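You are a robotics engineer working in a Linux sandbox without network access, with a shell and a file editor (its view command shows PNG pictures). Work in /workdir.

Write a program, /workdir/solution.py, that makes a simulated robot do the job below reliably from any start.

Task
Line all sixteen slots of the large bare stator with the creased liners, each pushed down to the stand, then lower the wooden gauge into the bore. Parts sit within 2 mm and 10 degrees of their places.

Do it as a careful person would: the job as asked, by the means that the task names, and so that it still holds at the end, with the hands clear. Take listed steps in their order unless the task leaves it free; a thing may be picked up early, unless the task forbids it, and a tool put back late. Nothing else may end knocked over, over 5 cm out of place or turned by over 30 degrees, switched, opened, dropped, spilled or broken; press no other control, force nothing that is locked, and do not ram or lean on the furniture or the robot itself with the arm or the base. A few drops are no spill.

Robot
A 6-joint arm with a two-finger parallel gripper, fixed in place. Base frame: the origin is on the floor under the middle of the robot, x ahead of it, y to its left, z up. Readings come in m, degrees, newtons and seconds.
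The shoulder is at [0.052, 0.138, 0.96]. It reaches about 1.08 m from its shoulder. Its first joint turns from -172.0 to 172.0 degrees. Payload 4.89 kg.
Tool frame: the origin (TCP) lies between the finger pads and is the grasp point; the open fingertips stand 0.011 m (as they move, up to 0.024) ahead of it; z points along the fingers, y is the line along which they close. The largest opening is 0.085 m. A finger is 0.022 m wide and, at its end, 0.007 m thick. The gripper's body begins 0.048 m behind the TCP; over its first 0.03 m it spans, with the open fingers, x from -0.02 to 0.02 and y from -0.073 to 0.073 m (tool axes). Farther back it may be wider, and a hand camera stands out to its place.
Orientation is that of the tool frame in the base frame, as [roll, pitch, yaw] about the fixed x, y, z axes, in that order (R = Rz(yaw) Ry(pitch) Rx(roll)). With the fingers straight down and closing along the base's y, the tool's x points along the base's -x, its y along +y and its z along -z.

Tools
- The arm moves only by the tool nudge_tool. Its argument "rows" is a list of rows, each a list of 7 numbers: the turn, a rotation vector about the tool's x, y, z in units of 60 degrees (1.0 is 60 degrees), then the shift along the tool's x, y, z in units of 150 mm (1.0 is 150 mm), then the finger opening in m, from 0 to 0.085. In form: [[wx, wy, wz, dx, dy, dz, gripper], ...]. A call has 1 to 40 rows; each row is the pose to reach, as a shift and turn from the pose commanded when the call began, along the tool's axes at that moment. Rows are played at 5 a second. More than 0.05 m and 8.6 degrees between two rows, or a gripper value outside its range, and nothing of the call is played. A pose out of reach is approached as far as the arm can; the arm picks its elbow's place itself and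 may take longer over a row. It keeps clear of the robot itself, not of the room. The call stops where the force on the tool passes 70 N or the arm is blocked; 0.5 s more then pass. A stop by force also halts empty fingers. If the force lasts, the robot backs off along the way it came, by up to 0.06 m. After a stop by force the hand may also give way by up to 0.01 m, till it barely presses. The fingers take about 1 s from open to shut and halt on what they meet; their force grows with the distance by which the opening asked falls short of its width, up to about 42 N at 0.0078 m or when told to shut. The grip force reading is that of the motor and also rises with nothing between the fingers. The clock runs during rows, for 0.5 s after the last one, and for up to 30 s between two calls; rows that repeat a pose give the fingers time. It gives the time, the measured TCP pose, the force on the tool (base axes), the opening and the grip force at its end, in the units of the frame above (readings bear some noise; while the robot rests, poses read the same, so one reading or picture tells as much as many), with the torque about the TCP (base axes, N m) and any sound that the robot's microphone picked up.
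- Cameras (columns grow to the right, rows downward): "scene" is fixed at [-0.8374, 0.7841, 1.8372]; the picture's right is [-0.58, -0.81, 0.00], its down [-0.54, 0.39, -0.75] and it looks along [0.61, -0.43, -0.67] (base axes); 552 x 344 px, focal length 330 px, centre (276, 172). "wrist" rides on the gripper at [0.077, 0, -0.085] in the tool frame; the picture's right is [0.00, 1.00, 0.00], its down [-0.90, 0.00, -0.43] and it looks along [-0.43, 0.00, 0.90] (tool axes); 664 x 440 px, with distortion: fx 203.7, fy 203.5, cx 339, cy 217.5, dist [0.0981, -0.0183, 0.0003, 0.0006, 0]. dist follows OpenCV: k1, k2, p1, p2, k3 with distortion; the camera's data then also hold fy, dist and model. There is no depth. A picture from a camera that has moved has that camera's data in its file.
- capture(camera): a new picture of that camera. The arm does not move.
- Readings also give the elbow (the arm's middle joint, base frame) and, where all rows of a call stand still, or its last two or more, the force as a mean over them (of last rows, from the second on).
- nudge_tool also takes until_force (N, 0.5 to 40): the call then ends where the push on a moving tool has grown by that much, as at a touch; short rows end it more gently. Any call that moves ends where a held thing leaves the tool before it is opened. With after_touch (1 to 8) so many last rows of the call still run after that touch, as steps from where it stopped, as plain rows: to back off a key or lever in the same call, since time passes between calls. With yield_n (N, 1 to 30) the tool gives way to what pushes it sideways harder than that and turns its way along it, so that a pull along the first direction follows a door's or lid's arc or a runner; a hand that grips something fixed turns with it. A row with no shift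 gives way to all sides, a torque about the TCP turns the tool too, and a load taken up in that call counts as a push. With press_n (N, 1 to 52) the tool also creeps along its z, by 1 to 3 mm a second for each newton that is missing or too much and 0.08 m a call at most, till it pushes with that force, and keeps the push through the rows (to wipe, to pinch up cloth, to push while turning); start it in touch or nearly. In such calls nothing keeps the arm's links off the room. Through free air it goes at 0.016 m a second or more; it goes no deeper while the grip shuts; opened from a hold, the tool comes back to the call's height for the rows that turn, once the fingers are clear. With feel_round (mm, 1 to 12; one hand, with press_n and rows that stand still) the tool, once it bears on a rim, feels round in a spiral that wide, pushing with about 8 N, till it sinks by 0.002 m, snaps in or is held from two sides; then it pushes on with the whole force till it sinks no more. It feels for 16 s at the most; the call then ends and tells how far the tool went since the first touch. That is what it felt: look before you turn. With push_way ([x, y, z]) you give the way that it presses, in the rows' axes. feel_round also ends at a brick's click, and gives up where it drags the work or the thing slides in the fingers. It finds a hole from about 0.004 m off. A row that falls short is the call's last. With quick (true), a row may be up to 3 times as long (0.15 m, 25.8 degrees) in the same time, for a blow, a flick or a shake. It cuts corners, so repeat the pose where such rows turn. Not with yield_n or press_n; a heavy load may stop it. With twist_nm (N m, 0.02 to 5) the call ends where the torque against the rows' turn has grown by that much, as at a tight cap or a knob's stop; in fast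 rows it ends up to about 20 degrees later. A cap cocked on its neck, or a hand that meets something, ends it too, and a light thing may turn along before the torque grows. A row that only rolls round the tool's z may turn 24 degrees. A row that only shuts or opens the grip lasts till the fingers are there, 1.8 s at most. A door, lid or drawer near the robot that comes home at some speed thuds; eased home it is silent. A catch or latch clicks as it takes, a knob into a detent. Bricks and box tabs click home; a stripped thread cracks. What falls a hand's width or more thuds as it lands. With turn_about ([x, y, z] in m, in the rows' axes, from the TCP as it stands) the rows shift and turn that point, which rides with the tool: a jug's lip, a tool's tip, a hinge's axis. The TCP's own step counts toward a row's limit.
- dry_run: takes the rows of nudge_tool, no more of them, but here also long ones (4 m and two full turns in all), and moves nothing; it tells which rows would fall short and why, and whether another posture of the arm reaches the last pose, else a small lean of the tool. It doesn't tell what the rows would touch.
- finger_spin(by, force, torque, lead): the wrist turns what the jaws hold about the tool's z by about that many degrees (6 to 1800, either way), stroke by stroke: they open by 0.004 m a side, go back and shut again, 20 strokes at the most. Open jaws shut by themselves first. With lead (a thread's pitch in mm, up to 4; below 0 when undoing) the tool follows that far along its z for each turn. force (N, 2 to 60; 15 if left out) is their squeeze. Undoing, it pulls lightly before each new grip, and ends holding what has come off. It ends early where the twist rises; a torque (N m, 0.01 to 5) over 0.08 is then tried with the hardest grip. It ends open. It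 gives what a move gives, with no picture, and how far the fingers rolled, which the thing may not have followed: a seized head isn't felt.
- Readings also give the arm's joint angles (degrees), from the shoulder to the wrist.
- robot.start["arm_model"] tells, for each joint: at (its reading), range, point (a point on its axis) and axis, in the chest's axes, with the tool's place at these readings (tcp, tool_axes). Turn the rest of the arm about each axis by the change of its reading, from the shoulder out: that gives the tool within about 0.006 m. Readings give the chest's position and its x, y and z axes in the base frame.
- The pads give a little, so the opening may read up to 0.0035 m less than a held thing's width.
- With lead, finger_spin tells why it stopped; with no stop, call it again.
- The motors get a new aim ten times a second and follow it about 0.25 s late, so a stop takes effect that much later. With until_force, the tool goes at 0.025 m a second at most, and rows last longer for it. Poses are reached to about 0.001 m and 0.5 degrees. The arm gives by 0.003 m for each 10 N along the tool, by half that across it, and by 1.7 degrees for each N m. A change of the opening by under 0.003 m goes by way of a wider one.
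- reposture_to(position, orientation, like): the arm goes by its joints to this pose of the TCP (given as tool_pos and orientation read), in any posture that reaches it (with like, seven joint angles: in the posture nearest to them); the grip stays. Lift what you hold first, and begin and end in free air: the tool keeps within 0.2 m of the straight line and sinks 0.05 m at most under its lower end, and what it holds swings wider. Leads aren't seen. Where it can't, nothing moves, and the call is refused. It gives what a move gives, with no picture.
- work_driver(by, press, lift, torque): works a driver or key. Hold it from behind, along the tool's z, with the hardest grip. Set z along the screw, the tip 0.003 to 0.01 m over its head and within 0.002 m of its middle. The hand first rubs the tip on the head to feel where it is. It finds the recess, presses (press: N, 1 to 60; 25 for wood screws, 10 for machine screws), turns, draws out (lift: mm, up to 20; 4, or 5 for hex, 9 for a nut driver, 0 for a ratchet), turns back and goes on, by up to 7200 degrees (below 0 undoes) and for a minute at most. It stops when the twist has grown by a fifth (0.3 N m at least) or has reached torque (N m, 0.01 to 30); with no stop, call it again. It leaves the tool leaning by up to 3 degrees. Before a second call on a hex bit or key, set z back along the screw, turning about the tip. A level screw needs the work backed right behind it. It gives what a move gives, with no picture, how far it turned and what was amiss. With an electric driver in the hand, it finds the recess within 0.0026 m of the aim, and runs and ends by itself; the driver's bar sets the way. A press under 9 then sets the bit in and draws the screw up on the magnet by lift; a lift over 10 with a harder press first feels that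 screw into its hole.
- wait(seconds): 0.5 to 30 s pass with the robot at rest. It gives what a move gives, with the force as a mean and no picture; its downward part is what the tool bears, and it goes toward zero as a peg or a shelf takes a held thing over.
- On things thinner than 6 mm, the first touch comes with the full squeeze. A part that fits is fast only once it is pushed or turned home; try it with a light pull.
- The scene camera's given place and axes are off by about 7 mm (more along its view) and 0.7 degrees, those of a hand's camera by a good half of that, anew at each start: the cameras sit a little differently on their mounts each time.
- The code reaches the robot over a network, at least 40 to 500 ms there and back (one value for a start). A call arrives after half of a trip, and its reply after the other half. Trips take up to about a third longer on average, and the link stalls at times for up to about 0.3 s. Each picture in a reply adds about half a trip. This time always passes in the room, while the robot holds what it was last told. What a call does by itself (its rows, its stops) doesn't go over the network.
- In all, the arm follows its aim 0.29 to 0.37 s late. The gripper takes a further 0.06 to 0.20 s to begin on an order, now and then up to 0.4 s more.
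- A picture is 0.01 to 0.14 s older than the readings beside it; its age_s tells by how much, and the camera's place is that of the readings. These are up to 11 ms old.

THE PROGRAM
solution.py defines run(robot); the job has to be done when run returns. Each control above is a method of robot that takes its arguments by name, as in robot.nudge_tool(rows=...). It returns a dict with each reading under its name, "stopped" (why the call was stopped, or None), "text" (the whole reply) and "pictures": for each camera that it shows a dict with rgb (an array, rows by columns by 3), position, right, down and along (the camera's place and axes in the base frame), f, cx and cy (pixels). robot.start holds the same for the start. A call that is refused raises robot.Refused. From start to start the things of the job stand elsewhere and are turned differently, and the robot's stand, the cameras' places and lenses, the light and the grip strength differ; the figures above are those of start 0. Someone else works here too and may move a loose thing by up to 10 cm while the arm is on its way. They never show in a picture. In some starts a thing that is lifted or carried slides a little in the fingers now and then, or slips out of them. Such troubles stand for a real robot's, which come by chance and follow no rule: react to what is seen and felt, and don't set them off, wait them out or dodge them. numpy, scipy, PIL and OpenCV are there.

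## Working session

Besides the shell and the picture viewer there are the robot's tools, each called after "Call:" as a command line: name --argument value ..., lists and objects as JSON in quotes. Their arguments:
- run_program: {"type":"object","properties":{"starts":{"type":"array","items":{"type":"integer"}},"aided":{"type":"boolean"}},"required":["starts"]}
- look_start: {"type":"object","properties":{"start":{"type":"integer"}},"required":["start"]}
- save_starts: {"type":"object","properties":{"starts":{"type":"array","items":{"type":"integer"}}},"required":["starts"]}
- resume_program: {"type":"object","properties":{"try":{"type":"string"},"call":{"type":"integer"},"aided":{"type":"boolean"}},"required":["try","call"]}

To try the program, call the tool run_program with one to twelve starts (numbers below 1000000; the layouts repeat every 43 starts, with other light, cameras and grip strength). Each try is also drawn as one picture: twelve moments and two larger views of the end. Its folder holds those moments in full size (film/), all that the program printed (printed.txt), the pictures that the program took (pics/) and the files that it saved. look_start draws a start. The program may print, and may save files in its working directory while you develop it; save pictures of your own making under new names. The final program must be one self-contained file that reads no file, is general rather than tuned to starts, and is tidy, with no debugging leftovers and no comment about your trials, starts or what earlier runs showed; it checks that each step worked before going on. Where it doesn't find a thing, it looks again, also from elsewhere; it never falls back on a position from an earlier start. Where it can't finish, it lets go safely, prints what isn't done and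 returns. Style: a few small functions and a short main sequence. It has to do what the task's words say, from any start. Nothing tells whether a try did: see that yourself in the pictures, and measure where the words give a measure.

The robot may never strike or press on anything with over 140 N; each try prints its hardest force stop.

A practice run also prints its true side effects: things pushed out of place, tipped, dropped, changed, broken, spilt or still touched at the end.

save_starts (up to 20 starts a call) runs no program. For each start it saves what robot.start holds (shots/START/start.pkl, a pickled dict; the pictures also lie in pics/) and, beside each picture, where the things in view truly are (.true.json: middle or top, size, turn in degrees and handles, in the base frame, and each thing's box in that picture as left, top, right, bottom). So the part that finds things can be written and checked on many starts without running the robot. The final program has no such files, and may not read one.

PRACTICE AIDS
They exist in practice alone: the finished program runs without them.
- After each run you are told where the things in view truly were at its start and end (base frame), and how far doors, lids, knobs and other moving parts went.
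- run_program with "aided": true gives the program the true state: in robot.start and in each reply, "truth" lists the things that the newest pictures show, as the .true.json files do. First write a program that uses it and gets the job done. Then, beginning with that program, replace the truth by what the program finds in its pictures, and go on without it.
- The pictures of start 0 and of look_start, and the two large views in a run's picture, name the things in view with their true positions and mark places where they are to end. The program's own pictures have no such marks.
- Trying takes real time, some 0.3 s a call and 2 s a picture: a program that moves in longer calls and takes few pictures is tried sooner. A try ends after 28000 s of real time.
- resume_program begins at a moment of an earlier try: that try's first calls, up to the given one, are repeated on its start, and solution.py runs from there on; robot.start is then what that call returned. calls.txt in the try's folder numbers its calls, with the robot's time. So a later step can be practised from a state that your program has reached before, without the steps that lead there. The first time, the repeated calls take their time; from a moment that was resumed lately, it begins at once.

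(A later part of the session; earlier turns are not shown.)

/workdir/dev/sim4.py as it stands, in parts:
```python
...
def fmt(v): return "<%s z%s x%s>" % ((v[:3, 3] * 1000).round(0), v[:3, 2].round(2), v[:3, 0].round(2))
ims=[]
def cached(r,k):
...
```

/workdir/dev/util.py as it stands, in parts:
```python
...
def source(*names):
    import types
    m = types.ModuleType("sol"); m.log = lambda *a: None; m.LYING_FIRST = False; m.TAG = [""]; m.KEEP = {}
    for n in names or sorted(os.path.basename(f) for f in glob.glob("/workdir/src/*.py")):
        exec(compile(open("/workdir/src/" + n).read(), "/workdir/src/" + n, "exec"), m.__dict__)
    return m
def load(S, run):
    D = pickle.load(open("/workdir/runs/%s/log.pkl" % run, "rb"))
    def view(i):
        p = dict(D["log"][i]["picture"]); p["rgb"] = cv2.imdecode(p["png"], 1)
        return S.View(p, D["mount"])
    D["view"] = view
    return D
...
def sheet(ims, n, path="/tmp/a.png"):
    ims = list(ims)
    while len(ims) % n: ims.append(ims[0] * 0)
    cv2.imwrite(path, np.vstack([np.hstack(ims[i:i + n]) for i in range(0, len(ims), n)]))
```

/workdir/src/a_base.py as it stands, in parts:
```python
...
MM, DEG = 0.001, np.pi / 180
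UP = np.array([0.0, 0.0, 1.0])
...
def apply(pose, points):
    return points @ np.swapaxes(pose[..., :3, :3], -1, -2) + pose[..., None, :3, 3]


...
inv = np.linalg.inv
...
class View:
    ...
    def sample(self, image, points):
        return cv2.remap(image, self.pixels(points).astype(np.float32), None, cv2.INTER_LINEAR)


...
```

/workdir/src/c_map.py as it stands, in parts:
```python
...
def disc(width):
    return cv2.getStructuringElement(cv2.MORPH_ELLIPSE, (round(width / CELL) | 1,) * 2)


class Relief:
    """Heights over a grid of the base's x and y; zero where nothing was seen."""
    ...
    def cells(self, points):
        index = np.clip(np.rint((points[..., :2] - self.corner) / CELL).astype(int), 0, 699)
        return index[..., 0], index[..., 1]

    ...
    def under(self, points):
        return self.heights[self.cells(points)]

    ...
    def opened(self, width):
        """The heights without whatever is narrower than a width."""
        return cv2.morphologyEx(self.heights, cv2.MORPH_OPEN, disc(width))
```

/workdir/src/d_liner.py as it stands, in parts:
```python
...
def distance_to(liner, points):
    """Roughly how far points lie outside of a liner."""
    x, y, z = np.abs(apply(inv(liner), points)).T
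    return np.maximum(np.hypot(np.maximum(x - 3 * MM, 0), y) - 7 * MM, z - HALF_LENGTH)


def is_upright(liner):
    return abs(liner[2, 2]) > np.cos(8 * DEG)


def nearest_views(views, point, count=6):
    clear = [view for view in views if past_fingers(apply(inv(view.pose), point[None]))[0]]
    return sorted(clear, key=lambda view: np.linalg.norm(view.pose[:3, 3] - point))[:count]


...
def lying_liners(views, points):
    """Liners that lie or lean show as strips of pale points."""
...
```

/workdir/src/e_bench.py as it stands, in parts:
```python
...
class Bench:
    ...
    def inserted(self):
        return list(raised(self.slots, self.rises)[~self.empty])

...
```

```bash
cd /workdir; grep -n "gauge\|LOST" runs/026_start50/log.txt | cut -c1-220; grep -n "gauge" runs/026_start69/log.txt runs/026_start88/log.txt | cut -c1-220; cat dev/util.py; cat dev/g2.py; sed -n '/SWEEP\|sweep/,$p' runs/026_start88/log.txt | cut -c1-250 | grep -v "  rise"
```

```text
80:c307 p79 LOST something slipped out of the fingers
184:c678 p164 gauge <[370.3 645.5 834.2] z[0. 0. 1.] x[1. 0. 0.]> 0.341
185:c678 p164 LOST the gauge was not found
199:c771 p209 gauge <[370.  645.6 834.7] z[0. 0. 1.] x[1. 0. 0.]> 0.351
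200:c771 p209 LOST the gauge was not found
204:c864 p254 gauge <[603.9 552.9 814.8] z[0. 0. 1.] x[1. 0. 0.]> 0.573
205:c873 p258 gauge closer <[604.2 553.2 815. ] z[0. 0. 1.] x[1. 0. 0.]> 0.591
206:c876 p258 gauge grip 0.028 <[ 1.2 -0.   0.6] z[-0. -0. -1.] x[ 1. -0.  0.]>
207:c880 p259 gauge in hand 0.517 [ 1.33  0.   -0.6 ] -0.955
208:c884 p259   gauge insert [-1.54  0.79 18.82]
210:c885 p259   gauge insert [ 1.16 -0.01  1.52]
211:c895 p263 gauge closer <[371.7 643.9 833.4] z[0. 0. 1.] x[1. 0. 0.]> 0.603
runs/026_start69/log.txt:204:c594 p128 gauge <[516.4 530.6 815.1] z[0. 0. 1.] x[1. 0. 0.]> 0.594
runs/026_start69/log.txt:205:c603 p132 gauge closer <[516.3 530.6 814.1] z[0. 0. 1.] x[1. 0. 0.]> 0.636
runs/026_start69/log.txt:206:c606 p132 gauge grip 0.027 <[ 0.3 -0.1  0.2] z[ 0. -0. -1.] x[ 1. -0.  0.]>
runs/026_start69/log.txt:207:c609 p133 gauge in hand 0.554 [ 0.17  0.   -0.84] 0.146
runs/026_start69/log.txt:208:c612 p133   gauge insert [ 0.31  0.41 -0.4 ]
runs/026_start69/log.txt:209:c612 p133   gauge insert [ 0.31  0.41 -0.4 ]
runs/026_start69/log.txt:210:c622 p137 gauge closer <[335.7 609.8 832.8] z[0. 0. 1.] x[1. 0. 0.]> 0.637
runs/026_start88/log.txt:289:c1642 p590 gauge <[596.7 659.8 814.8] z[0. 0. 1.] x[1. 0. 0.]> 0.532
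runs/026_start88/log.txt:290:c1652 p594 gauge closer <[596.8 660.3 815.7] z[0. 0. 1.] x[1. 0. 0.]> 0.572
runs/026_start88/log.txt:291:c1655 p594 gauge grip 0.028 <[ 1.  -0.5 -0.1] z[ 0. -0. -1.] x[ 1. -0.  0.]>
runs/026_start88/log.txt:292:c1659 p595 gauge in hand 0.503 [1.58 0.   0.09] -0.817
runs/026_start88/log.txt:293:c1662 p595   gauge insert [-0.06 -0.09  2.04]
runs/026_start88/log.txt:294:c1663 p595   gauge insert [0.94 1.01 1.24]
runs/026_start88/log.txt:295:c1673 p599 gauge closer <[405.8 752.2 833.7] z[0. 0. 1.] x[1. 0. 0.]> 0.568
import sys, os, pickle, time, glob
os.environ["OMP_NUM_THREADS"] = "1"
import numpy as np, cv2
np.set_printoptions(precision=2, suppress=True, linewidth=220)
def source(*names):
    import types
    m = types.ModuleType("sol"); m.log = lambda *a: None; m.LYING_FIRST = False; m.TAG = [""]; m.KEEP = {}
    for n in names or sorted(os.path.basename(f) for f in glob.glob("/workdir/src/*.py")):
        exec(compile(open("/workdir/src/" + n).read(), "/workdir/src/" + n, "exec"), m.__dict__)
    return m
def load(S, run):
    D = pickle.load(open("/workdir/runs/%s/log.pkl" % run, "rb"))
    def view(i):
        p = dict(D["log"][i]["picture"]); p["rgb"] = cv2.imdecode(p["png"], 1)
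        return S.View(p, D["mount"])
    D["view"] = view
    return D
def truth(D, idx=None):
    seen = {}
    for i, l in enumerate(D["log"]):
        if idx is not None and i not in idx: continue
        for t in l["truth"] or []:
            if not any(k["name"] == t["name"] and np.linalg.norm(np.subtract(k["centre"], t["centre"])) < 0.004 for k in seen.values()): seen[len(seen)] = t
    return list(seen.values())
def sheet(ims, n, path="/tmp/a.png"):
    ims = list(ims)
    while len(ims) % n: ims.append(ims[0] * 0)
    cv2.imwrite(path, np.vstack([np.hstack(ims[i:i + n]) for i in range(0, len(ims), n)]))
from util import *
S=source(); globals().update({k:v for k,v in S.__dict__.items() if not k.startswith('__') and k not in('load','truth','sheet','source')})
BODY=Outline(chain(arc(0.0435,0,2*np.pi,48),-0.032),0.01); HE=chain(arc(0.0135,0,2*np.pi,24),-0.0022); HANDLE=Outline(HE,0.01)
G=Outline(chain(arc(0.0435,0,2*np.pi,48),-0.032)+HE*2,0.01)
def rep(tag,V,guess,ref):
    t=time.time(); g,s=fit(G,V,guess,[3,3,3],[3,3,0])
    print('  %-10s'%tag,'%.2f body %.2f handle %.2f'%(s,BODY.match(V,g[None])[0],HANDLE.match(V,g[None])[0]),(g[:3,3]-ref)*1000,'tilt %.1f'%np.degrees(np.arccos(g[2,2])))
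for r in sys.argv[1:]:
    D=load(S,r); st=D['stator']; n=len(D['log']); print(r)
    T=[t for t in truth(D,range(n-9,n-5)) if 'gauge' in t['name']][0]; top=np.r_[T['centre'][:2],0.8145]
    idx=[i for i,l in enumerate(D['log']) if l['tag']=='survey'][-45:]; V=[D['view'](i) for i in idx]
    seat=st[:3,3]+0.0335*UP; off=shift(2*MM,-2*MM,2*MM)
    rep('survey',nearest_views(V,top),off@frame(top),top)
    rep('closer',[D['view'](i) for i in range(n-9,n-5)],off@frame(top),top)
    rep('final',[D['view'](i) for i in range(n-4,n)],off@frame(seat),seat)
    rep('empty',[D['view'](i) for i in range(n-13,n-9)],frame(seat),seat)
    for z in (0,0.01,0.03,0.05): rep('empty s%d'%(z*1000),nearest_views(V,seat),frame(seat+z*UP),seat)
    l=D['log'][n-5]; tool=pose_in(l['last']); v=D['view'](n-5); pads=shift(z=0.015)
    step,s=search(lambda steps:G.match([v],tool@pads@offset(steps)@inv(pads)@DOWN,True),[3*MM,0,3*MM,0,5*DEG,0]); print('  hand',s,step[:3]*1000,step[4]/DEG)
c487 p104 sweep <[332.3 855.9 769. ] z[ 0.33 -0.07 -0.94] x[-0.6  -0.78 -0.15]> [ -85.38 -105.86    0.  ] 43.342 False 0.741
c488 p104   swept [-20.61 -23.16   1.94]
c489 p104 LOST a liner had to be pushed into the open
c582 p149   seen <[348.8 752.  785.6] z[0. 0. 1.] x[-1.    0.03  0.  ]> 0.474
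c582 p149   seen <[457.4 773.1 785.3] z[0. 0. 1.] x[0.93 0.38 0.  ]> 0.485
c582 p149   seen <[445.1 789.6 779.9] z[0. 0. 1.] x[0.63 0.78 0.  ]> 0.461
c582 p149   seen <[313.2 805.4 749. ] z[ 0.71  0.71 -0.03] x[ 0.65 -0.63  0.42]> 0.678
c582 p149   seen <[589.1 608.8 750.4] z[ 1.    0.07 -0.02] x[-0.05  0.48 -0.87]> 0.607
c582 p149 SURVEY 2 14
c582 p149 job <[313.2 805.4 749. ] z[-0.71 -0.71  0.03] x[ 0.65 -0.63  0.42]> cost 9.069 kind 48 tool <[311.1 808.1 764.5] z[ 0.04 -0.08 -1.  ] x[ 0.71 -0.7   0.08]>
c589 p151 closer 0.686 <[0.6 1.1 0.3] z[-0.   -0.01  1.  ] x[1.   0.02 0.  ]>
c596 p151 pick [-0.01  0.35  3.48] width 50.000 50.000 32.300 <[ 1.9  0.  11.6] z[0. 1. 0.] x[ 0.94 -0.   -0.35]>
c597 p151 LOST there is no free spot for a liner
c691 p196   seen <[404.7 807.4 785.7] z[0. 0. 1.] x[-0.  1.  0.]> 0.493
c691 p196   seen <[426.1 804.  785.3] z[0. 0. 1.] x[0.4  0.92 0.  ]> 0.502
c691 p196   seen <[456.3 730.4 783.7] z[0. 0. 1.] x[ 0.9  -0.43  0.  ]> 0.462
c691 p196   seen <[310.4 802.5 747.7] z[ 0.71  0.7  -0.02] x[ 0.7  -0.71 -0.11]> 0.690
c691 p196   seen <[589.1 607.2 750.8] z[1.   0.07 0.01] x[-0.05  0.72 -0.69]> 0.596
c691 p196 SURVEY 1 14
c691 p196 job <[310.4 802.5 747.7] z[-0.71 -0.7   0.02] x[ 0.7  -0.71 -0.11]> cost 7.924 kind 48 tool <[305.7 807.7 763. ] z[ 0.03 -0.06 -1.  ] x[ 0.71 -0.71  0.06]>
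c698 p198 closer 0.678 <[-0.   0.3 -0.1] z[ 0.01 -0.01  1.  ] x[ 1.    0.04 -0.  ]>
c703 p198 pick [-0.51 -1.13  0.9 ] width 50.100 50.000 32.600 <[ 6.5  0.  12.9] z[-0.  1. -0.] x[0.99 0.   0.17]>
c704 p198 LOST there is no free spot for a liner
c798 p243   seen <[348.9 752.1 786.2] z[0. 0. 1.] x[-1.    0.03  0.  ]> 0.461
c798 p243   seen <[457.  773.7 785.1] z[0. 0. 1.] x[0.92 0.4  0.  ]> 0.496
c798 p243   seen <[310.9 802.8 748. ] z[ 0.7   0.71 -0.02] x[ 0.71 -0.7  -0.02]> 0.679
c798 p243   seen <[589.3 607.2 750.1] z[ 1.    0.06 -0.02] x[-0.06  0.73 -0.69]> 0.590
c798 p243 SURVEY 1 14
c798 p243 job <[310.9 802.8 748. ] z[-0.7  -0.71  0.02] x[ 0.71 -0.7  -0.02]> cost 9.149 kind 48 tool <[308.  806.1 763.2] z[ 0.1  -0.12 -0.99] x[ 0.7  -0.69  0.15]>
c805 p245 closer 0.654 <[ 0.2  1.2 -0. ] z[ 0. -0.  1.] x[ 1.   -0.03 -0.  ]>
c812 p245 pick [-0.53  0.05  1.9 ] width 50.100 50.000 32.500 <[ 2.5  0.  12.5] z[ 0.  1. -0.] x[ 0.98 -0.    0.17]>
c813 p245 LOST there is no free spot for a liner
c907 p290   seen <[456.8 773.9 784.7] z[0. 0. 1.] x[0.92 0.39 0.  ]> 0.503
c907 p290   seen <[426.9 803.7 783.4] z[0. 0. 1.] x[-0.03  1.    0.  ]> 0.459
c907 p290   seen <[310.5 802.7 748.8] z[ 0.7   0.72 -0.03] x[ 0.66 -0.62  0.42]> 0.681
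c907 p290   seen <[588.6 608.5 751. ] z[ 0.99  0.07 -0.07] x[-0.09  0.43 -0.9 ]> 0.600
c907 p290 SURVEY 1 14
c907 p290 job <[310.5 802.7 748.8] z[-0.7  -0.72  0.03] x[ 0.66 -0.62  0.42]> cost 9.100 kind 48 tool <[310.4 803.5 764.6] z[-0.09  0.04 -1.  ] x[ 0.71 -0.7  -0.09]>
c914 p292 closer 0.559 <[0.7 0.6 0.4] z[-0.   -0.01  1.  ] x[ 1.   -0.04  0.  ]>
c920 p292 pick [-0.23 -0.87  2.75] width 50.400 50.000 32.400 <[ 2.2  0.  11.8] z[-0.  1.  0.] x[ 0.87  0.   -0.5 ]>
c921 p292 LOST there is no free spot for a liner
c1015 p337   seen <[444.9 791.3 786.1] z[0. 0. 1.] x[0.69 0.72 0.  ]> 0.516
c1015 p337   seen <[460.9 752.4 783.8] z[0. 0. 1.] x[1.   0.02 0.  ]> 0.486
c1015 p337   seen <[310.6 803.7 748.1] z[ 0.71  0.71 -0.03] x[-0.7   0.7  -0.12]> 0.701
c1015 p337   seen <[589.1 607.3 750.2] z[ 1.    0.07 -0.02] x[-0.07  0.74 -0.67]> 0.582
c1015 p337 SURVEY 1 14
c1015 p337 job <[310.6 803.7 748.1] z[-0.71 -0.71  0.03] x[-0.7   0.7  -0.12]> cost 9.179 kind 48 tool <[310.1 804.9 763.9] z[-0.06  0.02 -1.  ] x[ 0.7  -0.71 -0.05]>
c1022 p339 closer 0.565 <[-0.  -0.7  0.1] z[-0.    0.01  1.  ] x[ 1.   -0.01  0.  ]>
c1027 p339 pick [-0.02 -0.06  2.37] width 49.900 50.000 32.400 <[ 1.9  0.  12.3] z[0. 1. 0.] x[-0.99  0.    0.17]>
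c1032 p339   put 4.735 <[288.8 634.8 746.1] z[-0.87  0.5   0.  ] x[ 0.5   0.87 -0.  ]> tool <[288.7 634.7 758.6] z[ 0.09  0.15 -0.98] x[-0.49 -0.85 -0.17]> -1.307
c1039 p341   stood 0.733 <[-0.4 -1.4  0.4] z[-0.    0.01  1.  ] x[ 0.98 -0.22  0.  ]>
c1039 p341 job <[288.3 634.7 747.6] z[-0.87  0.5  -0.01] x[0.49 0.85 0.22]> cost 4.251 kind 24 tool <[273.8 641.9 767.8] z[ 0.23 -0.09 -0.97] x[-0.83  0.49 -0.25]>
c1044 p343 closer 0.690 <[0.4 0.1 0.6] z[0.   0.01 1.  ] x[ 1.    0.03 -0.  ]>
c1048 p343   touch -2.086
c1050 p343 pick [0.63 0.34 1.48] width 19.800 19.536 32.700 <[-11.3   0.2  21.8] z[ 0.97  0.   -0.25] x[-0.05  0.98 -0.17]>
c1055 p344 in hand 0.575 moved 0.000 [ 0.63 -0.35  0.  ] [-0.    1.74  0.11] w 19.800 <[-11.3   0.2  21.8] z[ 0.97  0.   -0.25] x[-0.05  0.98 -0.17]>
c1057 p344   put 0.814 <[299.5 624.3 764.6] z[0. 0. 1.] x[-0.87 -0.5   0.  ]> tool <[287.8 638.4 781. ] z[ 0.63 -0.74 -0.25] x[ 0.16 -0.19  0.97]> -19.492
c1064 p346   stood 0.698 <[-1.9  1.8 -0.5] z[0. 0. 1.] x[ 1.   -0.07  0.  ]>
c1064 p346 job <[302.1 623.7 764.1] z[0. 0. 1.] x[-0.9  -0.43  0.  ]> cost 0.113 kind None tool <[302.1 623.7 798.1] z[-0. -0. -1.] x[ 0.43 -0.9   0.  ]>
c1069 p348 closer 0.724 <[ 0.4 -0.3  0.6] z[0. 0. 1.] x[1.   0.03 0.  ]>
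c1069 p348   rim <[301.8 623.7 763.7] z[0. 0. 1.] x[-0.89 -0.46  0.  ]>
c1077 p348 pick [ 0.21  0.45 -0.36] width 20.000 19.500 32.500 <[-0.3  0.  34.2] z[ 0. -0. -1.] x[ 0.  1. -0.]>
c1080 p349 in hand 0.698 moved 0.000 [-0.46  0.    0.  ] [-0.36  1.36  0.61] w 20.000 <[-0.3  0.  34.2] z[ 0. -0. -1.] x[ 0.  1. -0.]>
c1081 p349   hover [-0.32 -0.32  4.1 ]
c1083 p349   insert [0. 0.] [ -0.01  -0.31 -21.7 ] 22.000 [-0.400 0.800 0.000]
c1087 p349   push True 0.355
c1088 p349 LINED 8 15
c1088 p349 LOST 1 slots are still empty
c1181 p394   seen <[349.3 750.9 784. ] z[0. 0. 1.] x[-1.   -0.05  0.  ]> 0.444
c1181 p394   seen <[461.1 752.3 784.2] z[0. 0. 1.] x[1.   0.04 0.  ]> 0.478
c1181 p394   seen <[461.1 752.2 784.5] z[0. 0. 1.] x[1.   0.04 0.  ]> 0.477
c1181 p394   seen <[589.2 607.1 750.2] z[ 1.    0.07 -0.  ] x[-0.05  0.73 -0.68]> 0.585
c1181 p394 SURVEY 0 15
c1181 p394 LOST 1 slots are still empty
c1274 p439   seen <[444.4 791.9 784.7] z[0. 0. 1.] x[0.7  0.72 0.  ]> 0.515
c1274 p439   seen <[460.9 752.2 784.6] z[0. 0. 1.] x[1.   0.02 0.  ]> 0.501
c1274 p439   seen <[444.7 790.6 784.5] z[0. 0. 1.] x[-0.7  -0.71  0.  ]> 0.491
c1274 p439   seen <[589.  608.5 751.2] z[-1.   -0.07  0.01] x[-0.04  0.44 -0.9 ]> 0.585
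c1274 p439 SURVEY 0 15
c1274 p439 LOST 1 slots are still empty
c1367 p484   seen <[404.  808.  784.7] z[0. 0. 1.] x[0.01 1.   0.  ]> 0.469
c1367 p484   seen <[589.  608.7 751. ] z[ 1.    0.07 -0.02] x[-0.05  0.48 -0.88]> 0.580
c1367 p484   seen <[662.1 553.5 816.8] z[0.71 0.71 0.  ] x[-0.64  0.64  0.43]> 0.567
c1367 p484   seen <[620.  337.5 755.2] z[-0.76  0.65  0.02] x[-0.5  -0.57 -0.65]> 0.505
c1367 p484 SURVEY 0 15
c1367 p484 LOST 1 slots are still empty
c1460 p529   seen <[352.9 773.8 784.8] z[0. 0. 1.] x[-0.88  0.48  0.  ]> 0.478
c1460 p529   seen <[589.1 608.7 750.8] z[1.   0.07 0.  ] x[-0.03  0.46 -0.89]> 0.611
c1460 p529 SURVEY 1 15
c1466 p529 sweep <[539.2 633.1 769.9] z[ 0.31  0.07 -0.95] x[-0.65  0.75 -0.16]> [ 43.05 -47.36   0.  ] 20.731 False 0.603
c1467 p529   swept [ 44.04 -47.13   0.4 ]
c1468 p529 LOST a liner had to be pushed into the open
c1561 p574   seen <[620.2 587.8 747.9] z[0.72 0.69 0.02] x[-0.69  0.72 -0.07]> 0.707
c1561 p574 SURVEY 1 15
c1561 p574 job <[620.2 587.8 747.9] z[-0.72 -0.69 -0.02] x[-0.69  0.72 -0.07]> cost 6.426 kind 48 tool <[621.1 586.4 763.6] z[-0.06  0.09 -0.99] x[ 0.69 -0.72 -0.1 ]>
c1568 p576 closer 0.660 <[0.  0.  0.2] z[ 0.   -0.03  1.  ] x[ 1.   -0.01 -0.  ]>
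c1573 p576 pick [ 0.4  -0.25  1.39] width 50.200 50.000 32.200 <[-0.2  0.  12.8] z[-0.    1.   -0.01] x[-0.98  0.    0.18]>
c1578 p576   put 4.168 <[288.8 634.8 746.1] z[-0.87  0.5   0.  ] x[ 0.5   0.87 -0.  ]> tool <[287.6 632.8 758.7] z[ 0.09  0.15 -0.98] x[-0.49 -0.85 -0.18]> -1.238
c1585 p578   stood 0.738 <[ 0.5 -1.4 -0. ] z[0.   0.02 1.  ] x[ 0.97 -0.22  0.  ]>
c1585 p578 job <[289.1 635.3 747.6] z[ 0.86 -0.5   0.02] x[0.49 0.85 0.22]> cost 4.238 kind 24 tool <[308.8 622.5 767.5] z[-0.28  0.22 -0.93] x[ 0.82 -0.45 -0.36]>
c1590 p580 closer 0.717 <[ 0.2 -0.4  0.3] z[-0.   -0.04  1.  ] x[ 1.   -0.04  0.  ]>
c1594 p580   touch -0.168
c1596 p580 pick [-0.96  0.03 -0.82] width 20.300 19.536 32.900 <[-14.   -0.2  27.8] z[ 0.93 -0.   -0.37] x[-0.07 -0.98 -0.16]>
c1599 p581 in hand 0.527 moved 0.000 [-0.71  0.03  0.  ] [0.02 1.72 0.23] w 20.300 <[-14.   -0.2  27.8] z[ 0.93 -0.   -0.37] x[-0.07 -0.98 -0.16]>
c1601 p581   put 0.973 <[288.8 634.8 764.6] z[0. 0. 1.] x[0.71 0.71 0.  ]> tool <[276.9 651.6 787.9] z[ 0.53 -0.76 -0.37] x[ 0.21 -0.31  0.93]> -23.783
c1608 p583   stood 0.717 <[ 0.1 -1.   0.1] z[0. 0. 1.] x[ 1.   -0.01  0.  ]>
c1608 p583 job <[289.6 634.2 764.7] z[0. 0. 1.] x[0.71 0.7  0.  ]> cost 0.176 kind None tool <[289.5 634.  798.7] z[-0. -0. -1.] x[ 0.86 -0.51 -0.  ]>
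c1613 p585 closer 0.721 <[-0.5  0.   0.1] z[0. 0. 1.] x[1.   0.03 0.  ]>
c1613 p585   rim <[289.3 633.9 763.9] z[0. 0. 1.] x[0.67 0.74 0.  ]>
c1621 p585 pick [-0.26 -0.36  0.14] width 19.600 19.338 32.600 <[ 0.2 -0.2 33.9] z[ 0.  0. -1.] x[ 0.26 -0.97 -0.  ]>
c1625 p586 in hand 0.509 moved 0.000 [ 0.12 -0.39  0.  ] [-0.52  1.32  0.58] w 19.600 <[ 0.2 -0.2 33.9] z[ 0.  0. -1.] x[ 0.26 -0.97 -0.  ]>
c1626 p586   hover [0.31 0.19 4.2 ]
c1628 p586   insert [0. 0.] [  0.2   0.6 -21.5] 22.000 [0.200 -0.400 -0.200]
c1632 p586   push True 0.155
c1633 p586 LINED 9 16
c1642 p590 CHECK [-1.72 -0.39 -0.37 -0.23  0.09 -0.6  -0.34 -0.56 -0.35 -0.17 -2.1  -0.8  -2.45 -1.78 -0.51 -0.13]
c1642 p590 SURVEY 0 16
c1642 p590 gauge <[596.7 659.8 814.8] z[0. 0. 1.] x[1. 0. 0.]> 0.532
c1652 p594 gauge closer <[596.8 660.3 815.7] z[0. 0. 1.] x[1. 0. 0.]> 0.572
c1655 p594 gauge grip 0.028 <[ 1.  -0.5 -0.1] z[ 0. -0. -1.] x[ 1. -0.  0.]>
c1659 p595 gauge in hand 0.503 [1.58 0.   0.09] -0.817
c1662 p595   gauge insert [-0.06 -0.09  2.04]
c1663 p595   gauge insert [0.94 1.01 1.24]
c1673 p599 gauge closer <[405.8 752.2 833.7] z[0. 0. 1.] x[1. 0. 0.]> 0.568
c1675 p599 cpu 671.096
```

```bash
cd /workdir; cat > dev/g3.py <<'E'
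from sim4 import *
r=sys.argv[1]; ims=[]
for k in map(int,sys.argv[2:]):
    b=cached(r,k); st=b.stator; c=np.array([0.604,0.553]); n=300; sc=0.001
    g=(np.indices((n,n)).transpose(1,2,0)-n/2)*-sc; P=c[:2]+g@st[:2,:2].T
    rises,Pts,pale,L=pickle.load(open('/tmp/c_%s_%d.pkl'%(r,k),'rb'))
    for H in (Relief(st[:3,3],Pts).heights,b.relief.heights,b.relief.opened(0.06)):
        ims.append(cv2.applyColorMap(np.uint8(np.clip((H[b.relief.cells(P)]-b.level+0.01)*2500,0,255)),cv2.COLORMAP_JET))
    v=nearest_views(b.views,np.r_[c,0.78])[0]; ims.append(v.sample(v.rgb,np.dstack([P,np.full((n,n),0.782)]))[...,::-1])
sheet(ims,4)
E
cd dev; python3 g3.py 026_start50 1 2 3 4 2>&1 | tail -3
```

```text
    guess = slot @ steps[RIM.match(near, slot @ steps).argmax()]
                         ^^^^^^^^^^^^^^^^^^^^^^^^^^^^^^^^^^^^
AttributeError: 'float' object has no attribute 'argmax'
```

```bash
cd /workdir; grep -h "  seen" runs/02[056]*/log.txt runs/018*/log.txt | awk '{s=$NF; if (s>0.5 && s<0.66) print}' | grep -v 'z\[0. 0. 1.\]' | sed 's/ x\[.*>//' | sort -k1,1 | awk '{print $NF, $0}' | sort -n | cut -c1-110 | cut -d' ' -f1,4- | tail -50
```

```text
0.505   seen <[620.  337.5 755.2] z[-0.76  0.65  0.02] 0.505
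0.507   seen <[731.9 386.5 775.6] z[0.12 0.99 0.01] 0.507
0.513   seen <[739.5 394.7 776. ] z[ 0.94  0.34 -0.04] 0.513
0.514   seen <[738.1 393.5 775.5] z[ 0.88  0.47 -0.03] 0.514
0.525   seen <[737.4 395.9 776.3] z[ 0.96  0.29 -0.04] 0.525
0.525   seen <[598.1 249.4 775.3] z[ 0.84  0.53 -0.02] 0.525
0.525   seen <[737.8 392.9 775.4] z[0.84 0.54 0.06] 0.525
0.534   seen <[621.1 333.  755.6] z[-0.72  0.69 -0.04] 0.534
0.536   seen <[737.8 392.7 776. ] z[ 0.88  0.46 -0.08] 0.536
0.537   seen <[517.1 204.1 758. ] z[0.64 0.77 0.01] 0.537
0.539   seen <[620.1 333.6 757.3] z[-0.75  0.66 -0.02] 0.539
0.541   seen <[738.  393.3 775.7] z[0.87 0.49 0.01] 0.541
0.547   seen <[738.2 391.4 772.9] z[ 0.88  0.47 -0.03] 0.547
0.548   seen <[687.  339.2 756.4] z[ 0.76 -0.64 -0.09] 0.548
0.557   seen <[623.  334.4 754.3] z[-0.76  0.65 -0.04] 0.557
0.559   seen <[589.1 606.9 750.6] z[ 1.    0.07 -0.01] 0.559
0.567   seen <[688.4 338.3 755.1] z[-0.75  0.65  0.09] 0.567
0.567   seen <[662.1 553.5 816.8] z[0.71 0.71 0.  ] 0.567
0.580   seen <[589.  608.7 751. ] z[ 1.    0.07 -0.02] 0.580
0.582   seen <[589.1 607.3 750.2] z[ 1.    0.07 -0.02] 0.582
0.585   seen <[589.2 607.1 750.2] z[ 1.    0.07 -0.  ] 0.585
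0.585   seen <[589.  608.5 751.2] z[-1.   -0.07  0.01] 0.585
0.588   seen <[589.2 608.5 751.7] z[ 1.    0.07 -0.03] 0.588
0.590   seen <[589.3 607.2 750.1] z[ 1.    0.06 -0.02] 0.590
0.596   seen <[589.1 607.2 750.8] z[1.   0.07 0.01] 0.596
0.600   seen <[588.6 608.5 751. ] z[ 0.99  0.07 -0.07] 0.600
0.601   seen <[589.2 608.5 751.7] z[1.   0.07 0.03] 0.601
0.605   seen <[589.3 608.4 751.3] z[1.   0.07 0.01] 0.605
0.607   seen <[589.1 608.8 750.4] z[ 1.    0.07 -0.02] 0.607
0.610   seen <[589.5 607.3 749.9] z[1.   0.07 0.01] 0.610
0.611   seen <[589.1 608.7 750.8] z[1.   0.07 0.  ] 0.611
0.614   seen <[589.1 608.4 751.5] z[1.   0.06 0.  ] 0.614
0.614   seen <[589.1 608.3 750.9] z[ 1.    0.07 -0.03] 0.614
0.620   seen <[589.3 607.8 749.8] z[ 1.    0.05 -0.01] 0.620
0.620   seen <[589.3 608.2 750.3] z[ 1.    0.06 -0.01] 0.620
0.625   seen <[589.3 608.5 750.5] z[ 1.    0.07 -0.02] 0.625
0.636   seen <[588.7 607.8 748.9] z[1.   0.07 0.  ] 0.636
0.639   seen <[588.7 608.4 749.5] z[1.   0.07 0.01] 0.639
0.646   seen <[594.3 603.6 747. ] z[1.   0.05 0.01] 0.646
0.646   seen <[594.3 603.4 747.2] z[1.   0.05 0.  ] 0.646
0.647   seen <[489.  671.2 807. ] z[-0.71  0.7  -0.03] 0.647
0.649   seen <[588.6 608.6 750. ] z[1.   0.06 0.03] 0.649
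0.656   seen <[594.9 601.8 747.6] z[ 1.    0.06 -0.01] 0.656
0.657   seen <[387.4 708.8 766.8] z[ 0.16  0.99 -0.02] 0.657
0.659   seen <[595.1 603.9 745.9] z[-1.   -0.07 -0.01] 0.659
```

```bash
cd /workdir/dev; python3 g3.py 026_start50 0 1 2 3 2>&1 | tail -3
```

```text
(no output)
```

View /tmp/a.png

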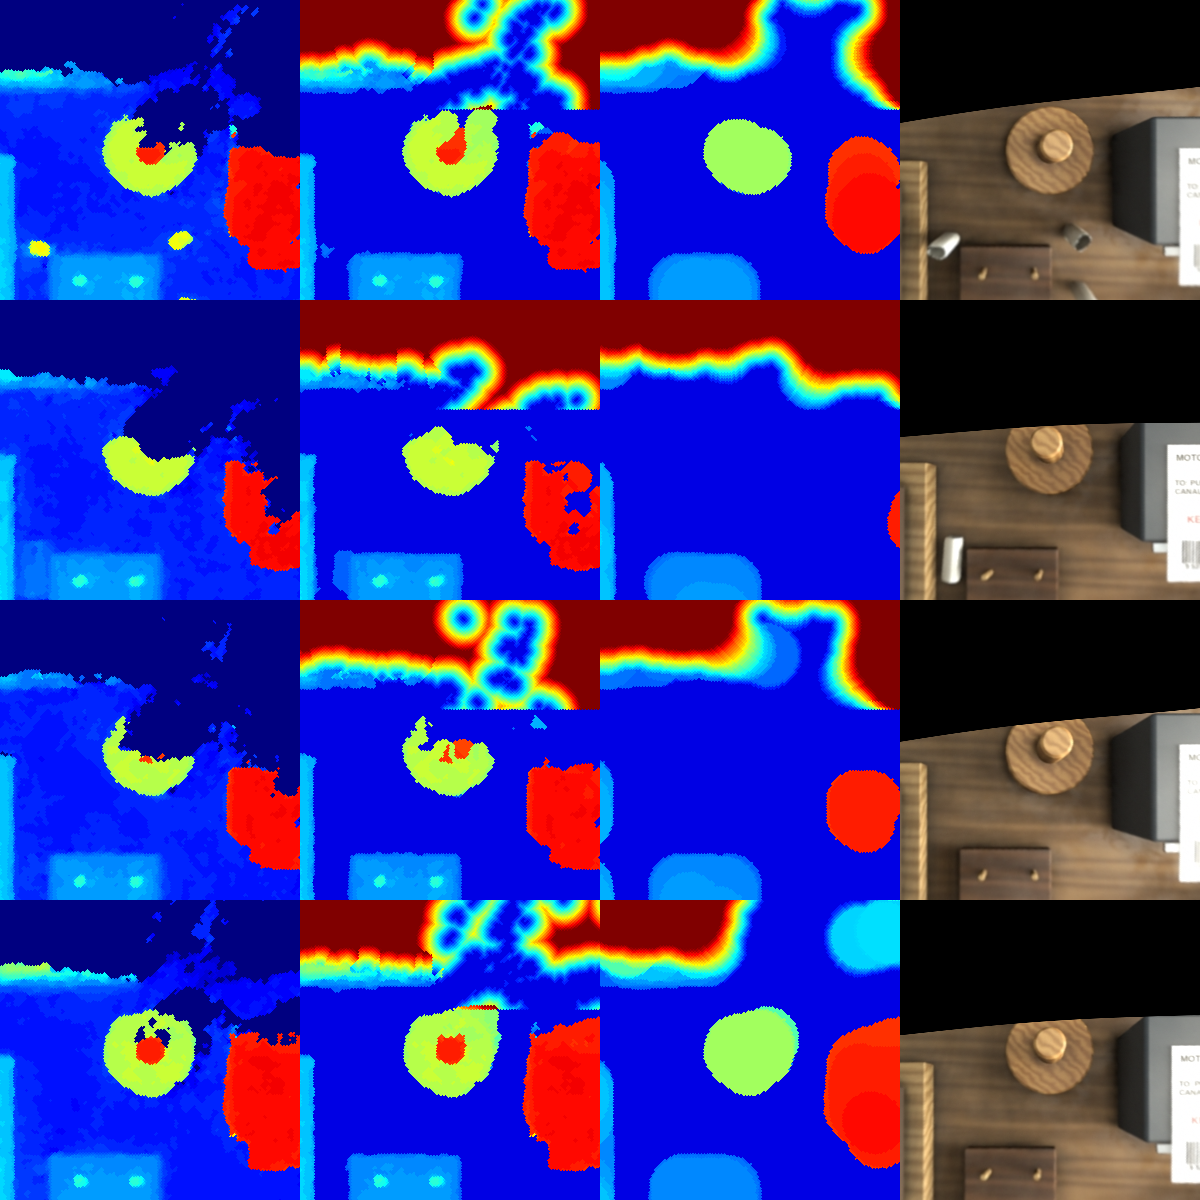

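```bash
cd /workdir/dev; ls /tmp/c_*.pkl; cat > det4.py <<'E'
from sim4 import *
for a in sys.argv[1:]:
    r,k=a.split(':'); b=cached(r,int(k)); st=b.stator; S2=source()
    rises,P,pale,L=pickle.load(open('/tmp/c_%s_%s.pkl'%(r,k),'rb'))
    level=b.level; x,y,_=apply(inv(st),P).T; within=(x<0.145)&(abs(y)<0.5)
    for l in [l for l in L if is_upright(l)]+b.inserted(): within&=distance_to(l,P)>4*MM
    Q=P[within&pale&(P[:,2]>level+5*MM)]; whites=Relief(st[:3,3],Q); whites.heights=cv2.dilate(whites.opened(0.03),disc(0.03))
    R=Relief(st[:3,3],P)
    print(a)
    for pose,score in islice(lying_liners(b.views,Q[Q[:,2]>whites.under(Q)+4*MM]),12):
        if score<0.48: continue
        ax=apply(pose,np.linspace(-0.02,0.02,9)[:,None]*UP); h=(R.under(ax)-ax[:,2])*1000
        d=distance_to(pose,P); up=P[:,2]>pose[2,3]-0.002
        print('  %.2f'%score,fmt(inv(st)@pose)[:42],'h %.1f'%np.median(h),'shell pale',((d<2*MM)&pale).sum(),'all',(d<2*MM).sum(),'around',((d>4*MM)&(d<9*MM)&up).sum(),'pale',((d>4*MM)&(d<9*MM)&up&pale).sum(),flush=True)
E
(python3 det4.py 026_start88:0 026_start88:4 026_start88:6 026_start88:8 026_start69:0 > /tmp/o1 2>&1 &  python3 det4.py $(ls /tmp/c_025*.pkl /tmp/c_018*.pkl | sed 's/.*c_\(.*\)_\([0-9]*\).pkl/\1:\2/') > /tmp/o2 2>&1; wait); cat /tmp/o1 /tmp/o2
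```

```text
/tmp/c_018_start2_1.pkl
/tmp/c_020_start77_2.pkl
/tmp/c_025_start45_8.pkl
/tmp/c_025_start47_1.pkl
/tmp/c_025_start47_7.pkl
/tmp/c_026_start50_0.pkl
/tmp/c_026_start50_1.pkl
/tmp/c_026_start50_2.pkl
/tmp/c_026_start50_3.pkl
026_start88:0
  0.73 <[-10. 111. -53.] z[ 0.94 -0.35 -0.02] x[  h 4.3 shell pale 772 all 1211 around 569 pale 0
  0.68 <[-199. -108.  -49.] z[ 0.1  -0.99 -0.01]  h 10.7 shell pale 793 all 1213 around 84 pale 0
  0.56 <[  27. -233.  -50.] z[ 0.75 -0.66 -0.03]  h 9.0 shell pale 196 all 998 around 288 pale 0
026_start88:4
  0.68 <[-31. 103. -52.] z[ 1.    0.01 -0.02] x[  h 5.4 shell pale 546 all 1290 around 369 pale 0
  0.60 <[  28. -231.  -50.] z[ 0.75 -0.66 -0.06]  h 6.5 shell pale 145 all 729 around 225 pale 0
026_start88:6
  0.59 <[  27. -233.  -50.] z[ 0.75 -0.66 -0.  ]  h 7.7 shell pale 209 all 969 around 237 pale 0
026_start88:8
  0.58 <[  28. -232.  -49.] z[ 0.75 -0.66 -0.01]  h 6.4 shell pale 178 all 804 around 219 pale 0
  0.49 <[ -70. -440.  -26.] z[ 0.99 -0.06  0.14]  h 7.9 shell pale 223 all 569 around 257 pale 69
  0.56 <[  40. -322.   16.] z[1.   0.   0.01] x[- h -0.4 shell pale 246 all 615 around 230 pale 209
  0.51 <[-142. -445.  -46.] z[-0.07  1.    0.01]  h 5.1 shell pale 32 all 342 around 143 pale 0
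026_start69:0
  0.76 <[-158.    5.  -54.] z[ 0.84  0.54 -0.02]  h 6.4 shell pale 1083 all 1589 around 359 pale 28
  0.81 <[-212.  -88.  -52.] z[ 0.77 -0.63  0.01]  h 8.7 shell pale 827 all 1193 around 127 pale 0
  0.79 <[-162.   99.  -50.] z[-0.32  0.95  0.  ]  h 9.0 shell pale 700 all 1469 around 212 pale 0
  0.53 <[ -68. -440.  -27.] z[ 0.97 -0.26  0.02]  h 7.6 shell pale 477 all 724 around 292 pale 196
  0.80 <[-202.   70.  -51.] z[ 0.66  0.75 -0.  ]  h 7.5 shell pale 675 all 1341 around 9 pale 0
  0.54 <[  55. -417.   17.] z[1.   0.03 0.03] x[- h -1.8 shell pale 252 all 255 around 113 pale 110
018_start2:1
  0.72 <[-10. 111. -52.] z[ 0.94 -0.35 -0.03] x[- h 5.3 shell pale 641 all 1270 around 369 pale 0
  0.50 <[ -72. -437.  -24.] z[ 1.   -0.03 -0.02]  h 4.7 shell pale 508 all 697 around 221 pale 114
  0.64 <[  28. -231.  -52.] z[-0.75  0.66  0.03]  h 8.5 shell pale 329 all 1025 around 398 pale 22
025_start45:8
  0.75 <[  34. -126.  -53.] z[0.78 0.62 0.02] x[  h 6.5 shell pale 784 all 1218 around 387 pale 0
  0.54 <[-144. -447.  -43.] z[-0.07  1.   -0.02]  h 2.8 shell pale 218 all 378 around 128 pale 29
  0.61 <[  29. -231.  -50.] z[ 0.75 -0.66  0.02]  h 7.1 shell pale 146 all 949 around 284 pale 0
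025_start47:1
  0.83 <[-194.  -27.  -54.] z[ 0.94  0.34 -0.02]  h 5.2 shell pale 1141 all 1548 around 41 pale 0
  0.77 <[121. -44. -56.] z[0.89 0.46 0.03] x[-0.4 h 4.8 shell pale 608 all 872 around 403 pale 7
  0.84 <[-26. -56.  10.] z[ 0.65 -0.76  0.  ] x[  h 9.2 shell pale 282 all 543 around 22 pale 6
  0.54 <[ -67. -440.  -26.] z[ 0.95 -0.3  -0.04]  h 5.4 shell pale 260 all 654 around 240 pale 116
025_start47:7
  0.80 <[119. -22. -52.] z[0.87 0.49 0.03] x[-0.4 h -0.3 shell pale 562 all 777 around 194 pale 0
  0.50 <[ -76. -438.  -25.] z[0.82 0.57 0.07] x[  h 3.3 shell pale 255 all 725 around 170 pale 47
```

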